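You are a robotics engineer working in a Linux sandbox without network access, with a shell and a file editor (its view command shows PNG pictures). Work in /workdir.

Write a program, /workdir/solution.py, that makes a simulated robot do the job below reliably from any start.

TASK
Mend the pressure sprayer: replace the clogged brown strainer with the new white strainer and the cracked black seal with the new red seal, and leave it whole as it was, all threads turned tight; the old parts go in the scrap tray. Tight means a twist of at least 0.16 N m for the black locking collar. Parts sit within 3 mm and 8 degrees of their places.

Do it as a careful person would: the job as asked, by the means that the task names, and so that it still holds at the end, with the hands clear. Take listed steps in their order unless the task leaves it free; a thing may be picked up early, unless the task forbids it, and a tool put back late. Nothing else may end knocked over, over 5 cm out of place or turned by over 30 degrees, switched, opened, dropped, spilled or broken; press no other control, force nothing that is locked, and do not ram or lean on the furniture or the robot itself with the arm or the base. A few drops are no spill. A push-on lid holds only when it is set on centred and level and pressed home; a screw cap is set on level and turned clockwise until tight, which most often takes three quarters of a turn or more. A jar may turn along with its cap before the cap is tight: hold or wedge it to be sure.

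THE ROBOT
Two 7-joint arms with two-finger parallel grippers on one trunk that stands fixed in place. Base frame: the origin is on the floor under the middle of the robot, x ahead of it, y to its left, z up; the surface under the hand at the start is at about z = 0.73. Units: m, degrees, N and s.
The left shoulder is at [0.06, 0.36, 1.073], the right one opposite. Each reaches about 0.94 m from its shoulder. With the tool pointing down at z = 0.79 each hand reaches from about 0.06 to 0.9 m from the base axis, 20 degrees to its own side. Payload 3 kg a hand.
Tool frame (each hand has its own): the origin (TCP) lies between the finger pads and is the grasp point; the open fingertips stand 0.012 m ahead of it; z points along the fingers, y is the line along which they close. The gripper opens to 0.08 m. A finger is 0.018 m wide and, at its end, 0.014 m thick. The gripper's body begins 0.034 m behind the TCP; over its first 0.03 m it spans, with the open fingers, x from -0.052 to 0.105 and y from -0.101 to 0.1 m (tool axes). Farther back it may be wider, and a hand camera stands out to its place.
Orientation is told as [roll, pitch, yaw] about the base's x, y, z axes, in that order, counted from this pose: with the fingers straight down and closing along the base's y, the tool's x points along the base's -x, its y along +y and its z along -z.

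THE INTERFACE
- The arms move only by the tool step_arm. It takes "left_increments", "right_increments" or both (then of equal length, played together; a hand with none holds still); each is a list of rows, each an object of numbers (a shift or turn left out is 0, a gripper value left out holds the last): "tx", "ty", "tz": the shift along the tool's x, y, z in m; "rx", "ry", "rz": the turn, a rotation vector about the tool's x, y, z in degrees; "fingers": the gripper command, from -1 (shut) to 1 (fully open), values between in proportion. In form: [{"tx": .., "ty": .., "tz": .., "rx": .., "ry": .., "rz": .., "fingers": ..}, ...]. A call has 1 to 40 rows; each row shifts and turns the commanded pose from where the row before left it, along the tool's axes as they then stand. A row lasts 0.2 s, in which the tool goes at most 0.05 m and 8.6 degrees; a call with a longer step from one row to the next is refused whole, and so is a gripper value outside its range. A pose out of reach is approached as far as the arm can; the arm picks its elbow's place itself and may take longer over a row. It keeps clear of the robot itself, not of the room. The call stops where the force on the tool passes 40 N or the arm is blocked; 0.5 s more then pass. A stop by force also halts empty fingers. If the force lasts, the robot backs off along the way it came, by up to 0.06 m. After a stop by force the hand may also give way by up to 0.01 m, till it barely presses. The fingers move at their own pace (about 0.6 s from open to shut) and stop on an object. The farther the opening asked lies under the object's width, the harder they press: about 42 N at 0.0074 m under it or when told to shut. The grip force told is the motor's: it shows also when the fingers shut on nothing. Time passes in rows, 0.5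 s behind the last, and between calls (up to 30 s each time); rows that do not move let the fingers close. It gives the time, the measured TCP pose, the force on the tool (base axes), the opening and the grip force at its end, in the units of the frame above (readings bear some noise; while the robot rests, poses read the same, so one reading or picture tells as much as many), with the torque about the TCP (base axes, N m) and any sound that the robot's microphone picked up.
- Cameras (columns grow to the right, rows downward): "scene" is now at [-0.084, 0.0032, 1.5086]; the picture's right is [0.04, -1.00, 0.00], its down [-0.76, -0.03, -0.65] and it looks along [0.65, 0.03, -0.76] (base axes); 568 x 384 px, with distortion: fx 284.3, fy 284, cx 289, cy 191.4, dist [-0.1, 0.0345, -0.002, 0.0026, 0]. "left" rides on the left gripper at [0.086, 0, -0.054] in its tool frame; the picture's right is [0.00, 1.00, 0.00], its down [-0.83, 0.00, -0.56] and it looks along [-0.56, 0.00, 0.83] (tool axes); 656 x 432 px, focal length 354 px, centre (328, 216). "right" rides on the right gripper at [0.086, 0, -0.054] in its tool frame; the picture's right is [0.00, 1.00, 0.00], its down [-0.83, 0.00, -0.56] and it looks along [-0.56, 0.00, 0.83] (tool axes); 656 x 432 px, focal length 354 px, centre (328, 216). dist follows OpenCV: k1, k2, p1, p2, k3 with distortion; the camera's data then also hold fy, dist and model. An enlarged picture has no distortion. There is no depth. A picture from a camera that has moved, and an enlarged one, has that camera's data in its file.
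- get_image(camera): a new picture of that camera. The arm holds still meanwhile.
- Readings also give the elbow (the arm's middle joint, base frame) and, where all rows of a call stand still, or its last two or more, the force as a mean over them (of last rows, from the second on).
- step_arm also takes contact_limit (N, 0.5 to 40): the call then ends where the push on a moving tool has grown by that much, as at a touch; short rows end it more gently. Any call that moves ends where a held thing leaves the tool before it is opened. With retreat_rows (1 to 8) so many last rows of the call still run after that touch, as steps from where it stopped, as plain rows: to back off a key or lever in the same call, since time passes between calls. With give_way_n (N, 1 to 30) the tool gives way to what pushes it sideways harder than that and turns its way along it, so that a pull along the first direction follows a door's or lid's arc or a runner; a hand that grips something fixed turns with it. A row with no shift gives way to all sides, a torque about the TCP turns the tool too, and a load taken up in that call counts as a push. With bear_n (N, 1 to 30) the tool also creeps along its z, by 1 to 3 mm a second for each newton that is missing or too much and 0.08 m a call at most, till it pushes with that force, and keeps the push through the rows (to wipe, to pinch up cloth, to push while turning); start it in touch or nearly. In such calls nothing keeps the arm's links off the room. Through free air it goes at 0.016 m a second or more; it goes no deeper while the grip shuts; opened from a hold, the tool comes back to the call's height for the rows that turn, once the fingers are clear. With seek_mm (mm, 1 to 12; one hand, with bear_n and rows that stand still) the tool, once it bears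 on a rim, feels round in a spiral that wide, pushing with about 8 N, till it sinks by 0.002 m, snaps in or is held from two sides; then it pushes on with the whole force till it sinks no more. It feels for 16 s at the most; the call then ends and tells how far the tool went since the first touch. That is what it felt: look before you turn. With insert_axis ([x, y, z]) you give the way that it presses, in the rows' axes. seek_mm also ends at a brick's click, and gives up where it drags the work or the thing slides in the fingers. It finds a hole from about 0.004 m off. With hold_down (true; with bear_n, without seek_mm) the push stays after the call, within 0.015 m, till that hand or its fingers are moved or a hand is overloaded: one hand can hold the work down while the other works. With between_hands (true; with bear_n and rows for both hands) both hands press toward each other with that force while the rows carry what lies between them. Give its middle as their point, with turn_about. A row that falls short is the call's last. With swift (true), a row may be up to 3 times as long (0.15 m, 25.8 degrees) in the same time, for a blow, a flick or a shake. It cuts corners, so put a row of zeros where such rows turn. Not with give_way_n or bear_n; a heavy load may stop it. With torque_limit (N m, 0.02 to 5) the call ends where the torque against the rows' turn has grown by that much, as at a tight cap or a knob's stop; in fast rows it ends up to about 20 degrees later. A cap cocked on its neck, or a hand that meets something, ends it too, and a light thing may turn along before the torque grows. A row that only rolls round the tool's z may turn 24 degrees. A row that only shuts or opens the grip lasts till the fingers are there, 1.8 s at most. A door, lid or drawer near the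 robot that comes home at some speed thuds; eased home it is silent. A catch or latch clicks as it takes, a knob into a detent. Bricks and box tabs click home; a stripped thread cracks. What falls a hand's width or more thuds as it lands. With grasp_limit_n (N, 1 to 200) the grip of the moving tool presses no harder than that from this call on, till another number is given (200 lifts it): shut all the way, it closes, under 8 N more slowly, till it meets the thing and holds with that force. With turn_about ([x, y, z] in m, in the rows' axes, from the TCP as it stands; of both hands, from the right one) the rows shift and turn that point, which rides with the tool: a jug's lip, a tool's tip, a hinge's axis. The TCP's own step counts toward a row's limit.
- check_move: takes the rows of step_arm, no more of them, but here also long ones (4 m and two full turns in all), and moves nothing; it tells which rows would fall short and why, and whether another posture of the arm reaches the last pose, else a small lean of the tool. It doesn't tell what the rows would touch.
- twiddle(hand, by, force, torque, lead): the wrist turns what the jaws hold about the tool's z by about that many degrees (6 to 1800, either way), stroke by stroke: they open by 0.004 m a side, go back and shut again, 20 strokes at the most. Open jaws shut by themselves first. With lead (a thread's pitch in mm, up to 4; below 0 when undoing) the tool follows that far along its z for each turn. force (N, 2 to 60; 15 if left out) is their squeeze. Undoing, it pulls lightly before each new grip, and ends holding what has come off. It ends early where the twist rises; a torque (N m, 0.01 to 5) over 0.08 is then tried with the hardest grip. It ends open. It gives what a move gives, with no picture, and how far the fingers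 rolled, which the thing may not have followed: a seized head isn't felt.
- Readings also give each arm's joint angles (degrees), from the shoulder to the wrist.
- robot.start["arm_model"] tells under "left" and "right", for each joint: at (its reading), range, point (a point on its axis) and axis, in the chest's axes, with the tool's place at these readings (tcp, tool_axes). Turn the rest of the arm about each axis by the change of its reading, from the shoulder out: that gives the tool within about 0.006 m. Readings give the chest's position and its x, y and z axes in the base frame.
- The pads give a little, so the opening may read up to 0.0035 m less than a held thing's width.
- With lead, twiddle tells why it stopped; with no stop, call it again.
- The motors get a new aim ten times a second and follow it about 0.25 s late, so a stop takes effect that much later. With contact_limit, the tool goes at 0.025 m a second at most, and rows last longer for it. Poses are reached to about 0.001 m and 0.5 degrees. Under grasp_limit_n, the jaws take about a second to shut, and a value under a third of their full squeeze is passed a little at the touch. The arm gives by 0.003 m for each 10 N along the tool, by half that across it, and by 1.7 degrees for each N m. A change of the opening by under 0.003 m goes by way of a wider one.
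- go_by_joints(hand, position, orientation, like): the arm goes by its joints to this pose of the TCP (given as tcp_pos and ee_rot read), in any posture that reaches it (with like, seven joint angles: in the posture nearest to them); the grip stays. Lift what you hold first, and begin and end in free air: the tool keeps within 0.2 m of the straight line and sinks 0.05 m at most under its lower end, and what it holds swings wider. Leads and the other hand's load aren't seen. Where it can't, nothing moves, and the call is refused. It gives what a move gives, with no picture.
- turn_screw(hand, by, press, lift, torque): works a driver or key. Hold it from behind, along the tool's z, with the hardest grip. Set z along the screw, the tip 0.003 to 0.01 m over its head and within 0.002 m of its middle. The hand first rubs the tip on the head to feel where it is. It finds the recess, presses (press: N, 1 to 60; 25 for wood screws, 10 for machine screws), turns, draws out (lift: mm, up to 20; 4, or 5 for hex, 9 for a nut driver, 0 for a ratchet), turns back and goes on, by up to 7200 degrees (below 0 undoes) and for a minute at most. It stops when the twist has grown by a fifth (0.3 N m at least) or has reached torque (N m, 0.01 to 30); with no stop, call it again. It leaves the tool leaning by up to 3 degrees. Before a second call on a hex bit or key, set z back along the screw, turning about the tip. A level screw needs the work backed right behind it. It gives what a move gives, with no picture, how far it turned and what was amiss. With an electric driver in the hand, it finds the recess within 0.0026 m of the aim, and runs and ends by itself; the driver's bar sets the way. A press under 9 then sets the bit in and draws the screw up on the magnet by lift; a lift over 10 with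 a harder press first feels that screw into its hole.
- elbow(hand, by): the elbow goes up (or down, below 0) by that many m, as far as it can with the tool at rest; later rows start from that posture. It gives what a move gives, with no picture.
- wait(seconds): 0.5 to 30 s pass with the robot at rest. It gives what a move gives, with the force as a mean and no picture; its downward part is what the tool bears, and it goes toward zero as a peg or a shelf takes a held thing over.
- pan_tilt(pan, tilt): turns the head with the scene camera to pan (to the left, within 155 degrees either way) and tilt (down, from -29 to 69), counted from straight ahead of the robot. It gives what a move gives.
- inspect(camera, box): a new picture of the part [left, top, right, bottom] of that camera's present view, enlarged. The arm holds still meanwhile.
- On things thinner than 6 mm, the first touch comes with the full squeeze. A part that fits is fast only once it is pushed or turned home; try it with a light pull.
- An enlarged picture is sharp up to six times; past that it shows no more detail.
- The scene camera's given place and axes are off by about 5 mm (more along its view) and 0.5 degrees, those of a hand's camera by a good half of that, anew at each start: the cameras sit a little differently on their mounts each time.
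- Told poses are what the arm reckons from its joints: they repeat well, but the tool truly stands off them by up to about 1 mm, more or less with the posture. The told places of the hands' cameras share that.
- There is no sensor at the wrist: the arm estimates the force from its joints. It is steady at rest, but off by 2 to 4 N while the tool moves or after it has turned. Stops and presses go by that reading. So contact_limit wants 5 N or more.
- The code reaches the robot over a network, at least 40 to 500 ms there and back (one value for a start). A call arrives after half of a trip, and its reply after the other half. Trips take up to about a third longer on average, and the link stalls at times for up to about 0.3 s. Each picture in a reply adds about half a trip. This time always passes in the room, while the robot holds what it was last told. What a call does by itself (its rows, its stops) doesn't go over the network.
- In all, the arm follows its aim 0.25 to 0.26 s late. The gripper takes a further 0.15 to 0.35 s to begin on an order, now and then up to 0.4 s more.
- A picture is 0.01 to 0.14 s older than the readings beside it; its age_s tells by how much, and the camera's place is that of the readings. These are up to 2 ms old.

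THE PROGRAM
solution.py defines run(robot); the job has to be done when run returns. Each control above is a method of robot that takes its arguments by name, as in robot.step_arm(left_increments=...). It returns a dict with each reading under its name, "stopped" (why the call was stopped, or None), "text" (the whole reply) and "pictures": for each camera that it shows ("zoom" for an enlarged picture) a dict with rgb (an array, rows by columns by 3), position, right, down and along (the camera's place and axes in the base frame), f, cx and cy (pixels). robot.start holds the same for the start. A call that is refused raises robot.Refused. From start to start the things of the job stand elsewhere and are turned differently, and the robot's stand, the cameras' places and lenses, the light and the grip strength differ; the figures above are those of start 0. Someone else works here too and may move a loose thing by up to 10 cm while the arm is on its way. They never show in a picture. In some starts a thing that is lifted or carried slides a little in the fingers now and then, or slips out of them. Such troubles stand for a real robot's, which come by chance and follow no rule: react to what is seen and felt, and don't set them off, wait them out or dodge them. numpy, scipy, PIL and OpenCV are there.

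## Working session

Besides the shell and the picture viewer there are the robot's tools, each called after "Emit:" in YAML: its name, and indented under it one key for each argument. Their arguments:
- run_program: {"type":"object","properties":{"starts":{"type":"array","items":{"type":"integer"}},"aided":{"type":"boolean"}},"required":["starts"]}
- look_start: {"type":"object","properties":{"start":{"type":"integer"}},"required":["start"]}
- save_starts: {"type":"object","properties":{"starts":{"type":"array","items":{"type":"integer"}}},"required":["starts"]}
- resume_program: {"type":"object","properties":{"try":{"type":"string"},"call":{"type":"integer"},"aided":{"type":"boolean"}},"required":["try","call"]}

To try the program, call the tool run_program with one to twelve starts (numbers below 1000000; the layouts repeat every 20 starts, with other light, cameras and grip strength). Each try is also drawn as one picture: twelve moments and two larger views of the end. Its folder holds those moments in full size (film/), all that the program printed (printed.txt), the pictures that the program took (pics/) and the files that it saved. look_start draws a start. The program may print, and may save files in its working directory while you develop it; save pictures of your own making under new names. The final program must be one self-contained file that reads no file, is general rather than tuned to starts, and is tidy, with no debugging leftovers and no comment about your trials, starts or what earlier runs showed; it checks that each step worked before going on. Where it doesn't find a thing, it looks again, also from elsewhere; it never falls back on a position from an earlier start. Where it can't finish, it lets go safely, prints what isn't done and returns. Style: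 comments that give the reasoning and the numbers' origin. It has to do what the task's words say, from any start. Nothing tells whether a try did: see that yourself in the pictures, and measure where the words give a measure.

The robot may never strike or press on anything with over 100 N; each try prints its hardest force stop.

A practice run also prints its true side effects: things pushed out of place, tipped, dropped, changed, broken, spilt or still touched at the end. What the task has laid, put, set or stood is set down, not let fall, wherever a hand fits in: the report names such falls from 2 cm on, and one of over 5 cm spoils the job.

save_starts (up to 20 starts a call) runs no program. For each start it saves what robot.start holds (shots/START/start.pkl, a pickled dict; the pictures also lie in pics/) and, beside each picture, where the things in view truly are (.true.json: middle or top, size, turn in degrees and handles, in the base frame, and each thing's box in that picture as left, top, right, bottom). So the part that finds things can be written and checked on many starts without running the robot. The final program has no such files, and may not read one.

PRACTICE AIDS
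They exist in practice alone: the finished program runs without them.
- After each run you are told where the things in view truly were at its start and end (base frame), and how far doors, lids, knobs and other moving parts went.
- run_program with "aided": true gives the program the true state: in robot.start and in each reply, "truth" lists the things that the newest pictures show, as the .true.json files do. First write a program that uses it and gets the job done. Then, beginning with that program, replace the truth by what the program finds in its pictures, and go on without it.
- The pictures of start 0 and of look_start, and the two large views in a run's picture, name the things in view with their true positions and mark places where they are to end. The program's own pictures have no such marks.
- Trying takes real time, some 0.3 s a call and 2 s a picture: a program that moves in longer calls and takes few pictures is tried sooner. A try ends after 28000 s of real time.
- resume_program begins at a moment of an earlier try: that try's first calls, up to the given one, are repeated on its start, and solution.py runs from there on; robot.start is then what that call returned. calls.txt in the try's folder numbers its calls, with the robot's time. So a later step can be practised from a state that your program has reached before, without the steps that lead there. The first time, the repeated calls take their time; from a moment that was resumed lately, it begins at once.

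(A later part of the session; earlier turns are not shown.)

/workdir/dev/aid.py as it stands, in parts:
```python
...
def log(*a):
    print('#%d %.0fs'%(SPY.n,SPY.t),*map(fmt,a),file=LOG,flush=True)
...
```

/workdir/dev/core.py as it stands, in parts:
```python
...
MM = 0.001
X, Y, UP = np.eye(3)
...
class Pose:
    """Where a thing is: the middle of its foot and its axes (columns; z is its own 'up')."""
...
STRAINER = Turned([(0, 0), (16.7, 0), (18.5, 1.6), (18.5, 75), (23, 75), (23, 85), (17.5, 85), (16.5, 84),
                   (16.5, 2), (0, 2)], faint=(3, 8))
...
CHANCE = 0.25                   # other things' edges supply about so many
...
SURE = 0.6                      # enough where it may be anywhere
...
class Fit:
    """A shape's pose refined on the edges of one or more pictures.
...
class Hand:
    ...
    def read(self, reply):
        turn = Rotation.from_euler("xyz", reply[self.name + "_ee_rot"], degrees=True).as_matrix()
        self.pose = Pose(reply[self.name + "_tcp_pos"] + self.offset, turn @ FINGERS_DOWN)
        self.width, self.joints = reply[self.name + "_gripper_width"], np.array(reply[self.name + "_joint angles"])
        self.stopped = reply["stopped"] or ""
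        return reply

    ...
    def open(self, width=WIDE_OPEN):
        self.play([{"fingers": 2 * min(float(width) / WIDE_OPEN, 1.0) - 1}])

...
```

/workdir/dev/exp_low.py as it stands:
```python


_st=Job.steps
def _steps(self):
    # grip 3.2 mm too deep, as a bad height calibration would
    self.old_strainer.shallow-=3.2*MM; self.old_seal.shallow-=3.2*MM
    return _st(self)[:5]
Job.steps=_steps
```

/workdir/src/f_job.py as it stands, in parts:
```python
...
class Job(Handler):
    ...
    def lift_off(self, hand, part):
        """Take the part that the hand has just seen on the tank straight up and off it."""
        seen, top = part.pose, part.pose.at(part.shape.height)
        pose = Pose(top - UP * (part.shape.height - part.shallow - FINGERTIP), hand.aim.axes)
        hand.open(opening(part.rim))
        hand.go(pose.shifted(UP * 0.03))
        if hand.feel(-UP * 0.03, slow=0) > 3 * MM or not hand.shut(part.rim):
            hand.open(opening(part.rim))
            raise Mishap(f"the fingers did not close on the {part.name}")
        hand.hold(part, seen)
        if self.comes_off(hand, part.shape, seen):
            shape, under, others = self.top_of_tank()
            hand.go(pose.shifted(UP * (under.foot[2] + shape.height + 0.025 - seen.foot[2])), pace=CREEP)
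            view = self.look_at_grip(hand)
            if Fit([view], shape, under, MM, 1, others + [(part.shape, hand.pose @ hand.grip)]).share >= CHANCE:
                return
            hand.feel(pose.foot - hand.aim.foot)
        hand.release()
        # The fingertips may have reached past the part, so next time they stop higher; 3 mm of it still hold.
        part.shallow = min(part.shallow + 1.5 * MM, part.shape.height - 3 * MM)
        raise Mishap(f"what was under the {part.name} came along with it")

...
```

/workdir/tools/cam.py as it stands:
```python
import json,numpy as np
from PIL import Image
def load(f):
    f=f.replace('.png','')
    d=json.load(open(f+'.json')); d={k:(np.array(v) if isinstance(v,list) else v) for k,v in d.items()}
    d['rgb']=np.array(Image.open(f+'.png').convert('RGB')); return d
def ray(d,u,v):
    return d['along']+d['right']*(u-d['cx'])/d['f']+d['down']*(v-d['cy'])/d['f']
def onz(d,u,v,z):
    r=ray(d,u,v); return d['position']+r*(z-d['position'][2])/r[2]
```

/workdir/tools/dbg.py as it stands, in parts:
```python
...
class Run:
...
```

View /tmp/a.png

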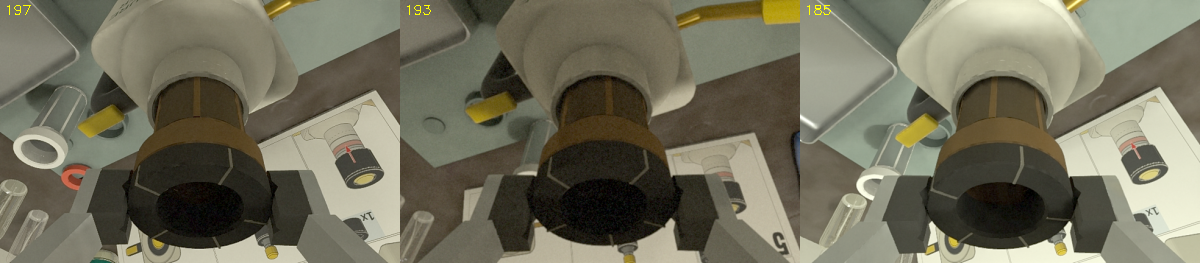

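```bash
cd /workdir && timeout 400 ./py - <<'EOF'
import sys,re; sys.path.insert(0,'tools')
from dbg import *
out={}
for f in sorted(glob.glob('runs/044_*/log.txt')+glob.glob('runs/03[6-9]_*/log.txt')+glob.glob('runs/029_*/log.txt')):
    n,st=map(int,re.findall(r'\d+',f)); R=None; part=None
    for l in open(f):
        m=re.search(r's lift_off \w+ (.*)',l)
        if m: part=m[1]
        m=re.search(r'fit r(\d+) lift_off (\w+)',l)
        if not m: continue
        R=R or Run(n,st); r=R[int(m[1])]
        held=r.others[-1][1]; seat={'pump':-60-6,'old seal':6+75,'new seal':6+75,'old strainer':-75,'new strainer':-75,'collar':59}[part]*MM
        under=Pose(r.pose.foot); up=Pose(held.foot-UP*seat)
        a,b=(Fit(r.views,r.shape,p,MM,1,r.others) for p in (under,up))
        out.setdefault((part,m[2],n==44),[]).append((a.share,b.share,b.count))
for k,v in out.items():
    v=np.array(v); print(k,len(v),'stay',v[:,0].min().round(2),v[:,0].max().round(2),'came',v[:,1].min().round(2),v[:,1].max().round(2),'count',v[:,2].min())
EOF
```

```text
('pump', 'SEAL', False) 35 stay 0.6 0.72 came 0.08 0.59 count 24.0
('old seal', 'STRAINER', False) 36 stay 0.77 0.89 came 0.34 0.65 count 56.0
('old strainer', 'NECK', False) 35 stay 0.66 0.89 came 0.08 0.48 count 12.0
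('new seal', 'STRAINER', False) 1 stay 0.8 0.8 came 0.32 0.32 count 56.0
('pump', 'SEAL', True) 3 stay 0.61 0.65 came 0.12 0.48 count 25.0
('old seal', 'STRAINER', True) 3 stay 0.31 0.4 came 0.78 0.9 count 55.0
('old strainer', 'NECK', True) 3 stay 0.72 0.79 came 0.18 0.32 count 18.0
```

```bash
cd /workdir && python3 - <<'EOF'
F='/workdir/src/f_job.py'
s=open(F).read()
a='''            if Fit([view], shape, under, MM, 1, others + [(part.shape, hand.pose @ hand.grip)]).share >= CHANCE:
                return
'''
assert s.count(a)==1
s=s.replace(a,'''            stayed = Fit([view], shape, under, MM, 1, others + [(part.shape, hand.pose @ hand.grip)])
            if stayed.share > (SURE if shape is STRAINER else CHANCE):      # the neck's rings pass for half a strainer
                return
''')
open(F,'w').write(s)
EOF
awk 'length>120' src/*.py; ./mk dev/exp_low.py
```

```text
2220 /workdir/solution.py
```

Emit:
run_program:
  starts: [197,185]
  aided: true

```text
start 197: the program ran to its end; ended at 556 s after 441 calls; force stops 0; side effects: none; picture: runs/045_start197/film.png
truly, at the start (base frame, m): new white strainer middle [0.432, -0.052, 0.78], turned 88.0 degrees; new red seal middle [0.537, -0.139, 0.744], turned 90.0 degrees; yellow-handled air pump middle [0.405, 0.14, 0.917], turned -90.0 degrees; black locking collar middle [0.405, 0.14, 0.922], turned -90.0 degrees; scrap tray top [0.333, -0.065, 0.742], turned -90.0 degrees; white spray button middle [0.513, -0.255, 0.839], slid to -0.0 (shut 0.0, open 0.005); white spray head middle [0.513, -0.255, 0.807], turned 70.0 degrees; pink spray button middle [0.582, -0.281, 0.837], slid to -0.0 (shut 0.0, open 0.005); purple spray button middle [0.639, -0.273, 0.837], slid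 to -0.0 (shut 0.0, open 0.005); pink spray head middle [0.582, -0.281, 0.805], turned -140.0 degrees; purple spray head middle [0.639, -0.273, 0.805], turned -30.0 degrees; flip lid of the solution bottle middle [0.744, -0.288, 0.893], turned to -0.0 degrees (shut 0.0, open 150.0); teal cap middle [0.744, -0.289, 0.883], turned 160.0 degrees; white-topped spray bottle middle [0.513, -0.255, 0.777], turned 70.0 degrees; pressure sprayer tank middle [0.405, 0.147, 0.826], turned -90.0 degrees; dip tube of the white head middle [0.512, -0.251, 0.756], turned to -0.1 degrees (shut -32.0, open 32.0)
truly, at the end (base frame, m): new white strainer middle [0.432, -0.052, 0.78], turned 88.0 degrees; new red seal middle [0.537, -0.139, 0.744], turned 90.0 degrees; yellow-handled air pump middle [0.481, 0.315, 0.801], turned -62.0 degrees; black locking collar middle [0.396, 0.373, 0.756], turned 176.0 degrees; clogged brown strainer middle [0.334, -0.014, 0.784], turned -74.0 degrees; cracked black seal middle [0.335, -0.075, 0.748], turned 154.0 degrees; scrap tray top [0.333, -0.065, 0.742], turned -90.0 degrees; white spray button middle [0.513, -0.255, 0.839], slid to -0.0 (shut 0.0, open 0.005); white spray head middle [0.513, -0.255, 0.807], turned 70.0 degrees; blue spray button middle [0.52, 0.55, 0.837], slid to -0.0 (shut 0.0, open 0.005); pink spray button middle [0.582, -0.281, 0.837], slid to -0.0 (shut 0.0, open 0.005); pressure sprayer tank middle [0.405, 0.148, 0.826], turned -90.0 degrees; blue spray head middle [0.52, 0.55, 0.805], turned 0.0 degrees; pink spray head middle [0.582, -0.281, 0.805], turned -140.0 degrees
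truly, parts that move: white spray button slides from 0 (shut) to 5 (open) mm: -0 at the start, -0 to -0 on the way, -0 at the end; pink spray button slides from 0 (shut) to 5 (open) mm: -0 at the start, -0 to -0 on the way, -0 at the end; purple spray button slides from 0 (shut) to 5 (open) mm: -0 at the start, -0 to -0 on the way, -0 at the end; flip lid of the solution bottle turns from 0 (shut) to 150 (open) degrees: -0 at the start, -0 to -0 on the way, -0 at the end; dip tube of the white head turns from -32 (shut) to 32 (open) degrees: -0.1 at the start, -0.1 to -0.1 on the way, -0.1 at the end; blue spray button slides from 0 (shut) to 5 (open) mm: -0 at the start, -0 to -0 on the way, -0 at the end; green spray button slides from 0 (shut) to 5 (open) mm: -0 at the start, -0 to -0 on the way, -0 at the end; dip tube of the pink head turns from -32 (shut) to 32 (open) degrees: -0.1 at the start, -0.1 to -0.1 on the way, -0.1 at the end
Setback: what was under the old seal came along with it.
Setback: what was under the old seal came along with it.
Setback: what was under the old strainer came along with it.
Setback: what was under the old strainer came along with it.
The sprayer is mended and the old parts are in the scrap tray.

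start 185: the program ran to its end; ended at 550 s after 335 calls; force stops 0; side effects: none; picture: runs/045_start185/film.png
truly, at the start (base frame, m): new white strainer middle [0.511, -0.173, 0.78], turned -143.0 degrees; new red seal middle [0.587, -0.031, 0.744], turned 75.0 degrees; yellow-handled air pump middle [0.455, 0.04, 0.917], turned -90.0 degrees; black locking collar middle [0.455, 0.04, 0.922], turned -90.0 degrees; scrap tray top [0.383, -0.165, 0.742], turned -90.0 degrees; blue spray button middle [0.57, 0.45, 0.837], slid to -0.0 (shut 0.0, open 0.005); white spray button middle [0.563, -0.355, 0.839], slid to -0.0 (shut 0.0, open 0.005); blue spray head middle [0.57, 0.45, 0.805], turned 0.0 degrees; white spray head middle [0.563, -0.355, 0.807], turned 70.0 degrees; green spray button middle [0.68, 0.47, 0.839], slid to -0.0 (shut 0.0, open 0.005); pink spray button middle [0.632, -0.381, 0.837], slid to -0.0 (shut 0.0, open 0.005); green spray head middle [0.68, 0.47, 0.807], turned -120.0 degrees; pressure sprayer tank middle [0.455, 0.047, 0.826], turned -90.0 degrees; purple spray button middle [0.689, -0.373, 0.837], slid to -0.0 (shut 0.0, open 0.005); pink spray head middle [0.632, -0.381, 0.805], turned -140.0 degrees; flip lid of the solution bottle middle [0.794, -0.388, 0.893], turned to -0.0 degrees (shut 0.0, open 150.0)
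truly, at the end (base frame, m): new white strainer middle [0.511, -0.173, 0.78], turned -143.0 degrees; new red seal middle [0.587, -0.031, 0.744], turned 75.0 degrees; yellow-handled air pump middle [0.53, 0.214, 0.801], turned -66.0 degrees; black locking collar middle [0.404, 0.275, 0.756], turned 157.0 degrees; clogged brown strainer middle [0.363, -0.127, 0.784], turned -120.0 degrees; cracked black seal middle [0.384, -0.177, 0.748], turned -169.0 degrees; scrap tray top [0.383, -0.165, 0.742], turned -90.0 degrees; white spray button middle [0.563, -0.355, 0.839], slid to -0.0 (shut 0.0, open 0.005); blue spray button middle [0.57, 0.45, 0.837], slid to -0.0 (shut 0.0, open 0.005); white spray head middle [0.563, -0.355, 0.807], turned 70.0 degrees; blue spray head middle [0.57, 0.45, 0.805], turned 0.0 degrees; white suction hose middle [0.378, 0.415, 0.734]; pink spray button middle [0.632, -0.381, 0.837], slid to -0.0 (shut 0.0, open 0.005); white suction hose middle [0.378, 0.493, 0.734]
truly, parts that move: blue spray button slides from 0 (shut) to 5 (open) mm: -0 at the start, -0 to -0 on the way, -0 at the end; white spray button slides from 0 (shut) to 5 (open) mm: -0 at the start, -0 to -0 on the way, -0 at the end; green spray button slides from 0 (shut) to 5 (open) mm: -0 at the start, -0 to -0 on the way, -0 at the end; pink spray button slides from 0 (shut) to 5 (open) mm: -0 at the start, -0 to -0 on the way, -0 at the end; purple spray button slides from 0 (shut) to 5 (open) mm: -0 at the start, -0 to -0 on the way, -0 at the end; flip lid of the solution bottle turns from 0 (shut) to 150 (open) degrees: -0 at the start, -0 to -0 on the way, -0 at the end; dip tube of the white head turns from -32 (shut) to 32 (open) degrees: -0.1 at the start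, -0.1 to -0.1 on the way, -0.1 at the end
Setback: what was under the old seal came along with it.
Setback: what was under the old strainer came along with it.
The sprayer is mended and the old parts are in the scrap tray.
```

```bash
cd /workdir && ./mk final && cp solution.py /tmp/solution_046.py && cp -r src /tmp/src_046 && md5sum solution.py && awk 'length>120' solution.py | wc -l; grep -c -i "truth\|pickle\|SPY\|INJECT" solution.py
```

```text
2107 /workdir/solution.py
7eeff5ce4fc60cda6150c82c62a1ebb5  solution.py
0
0
```

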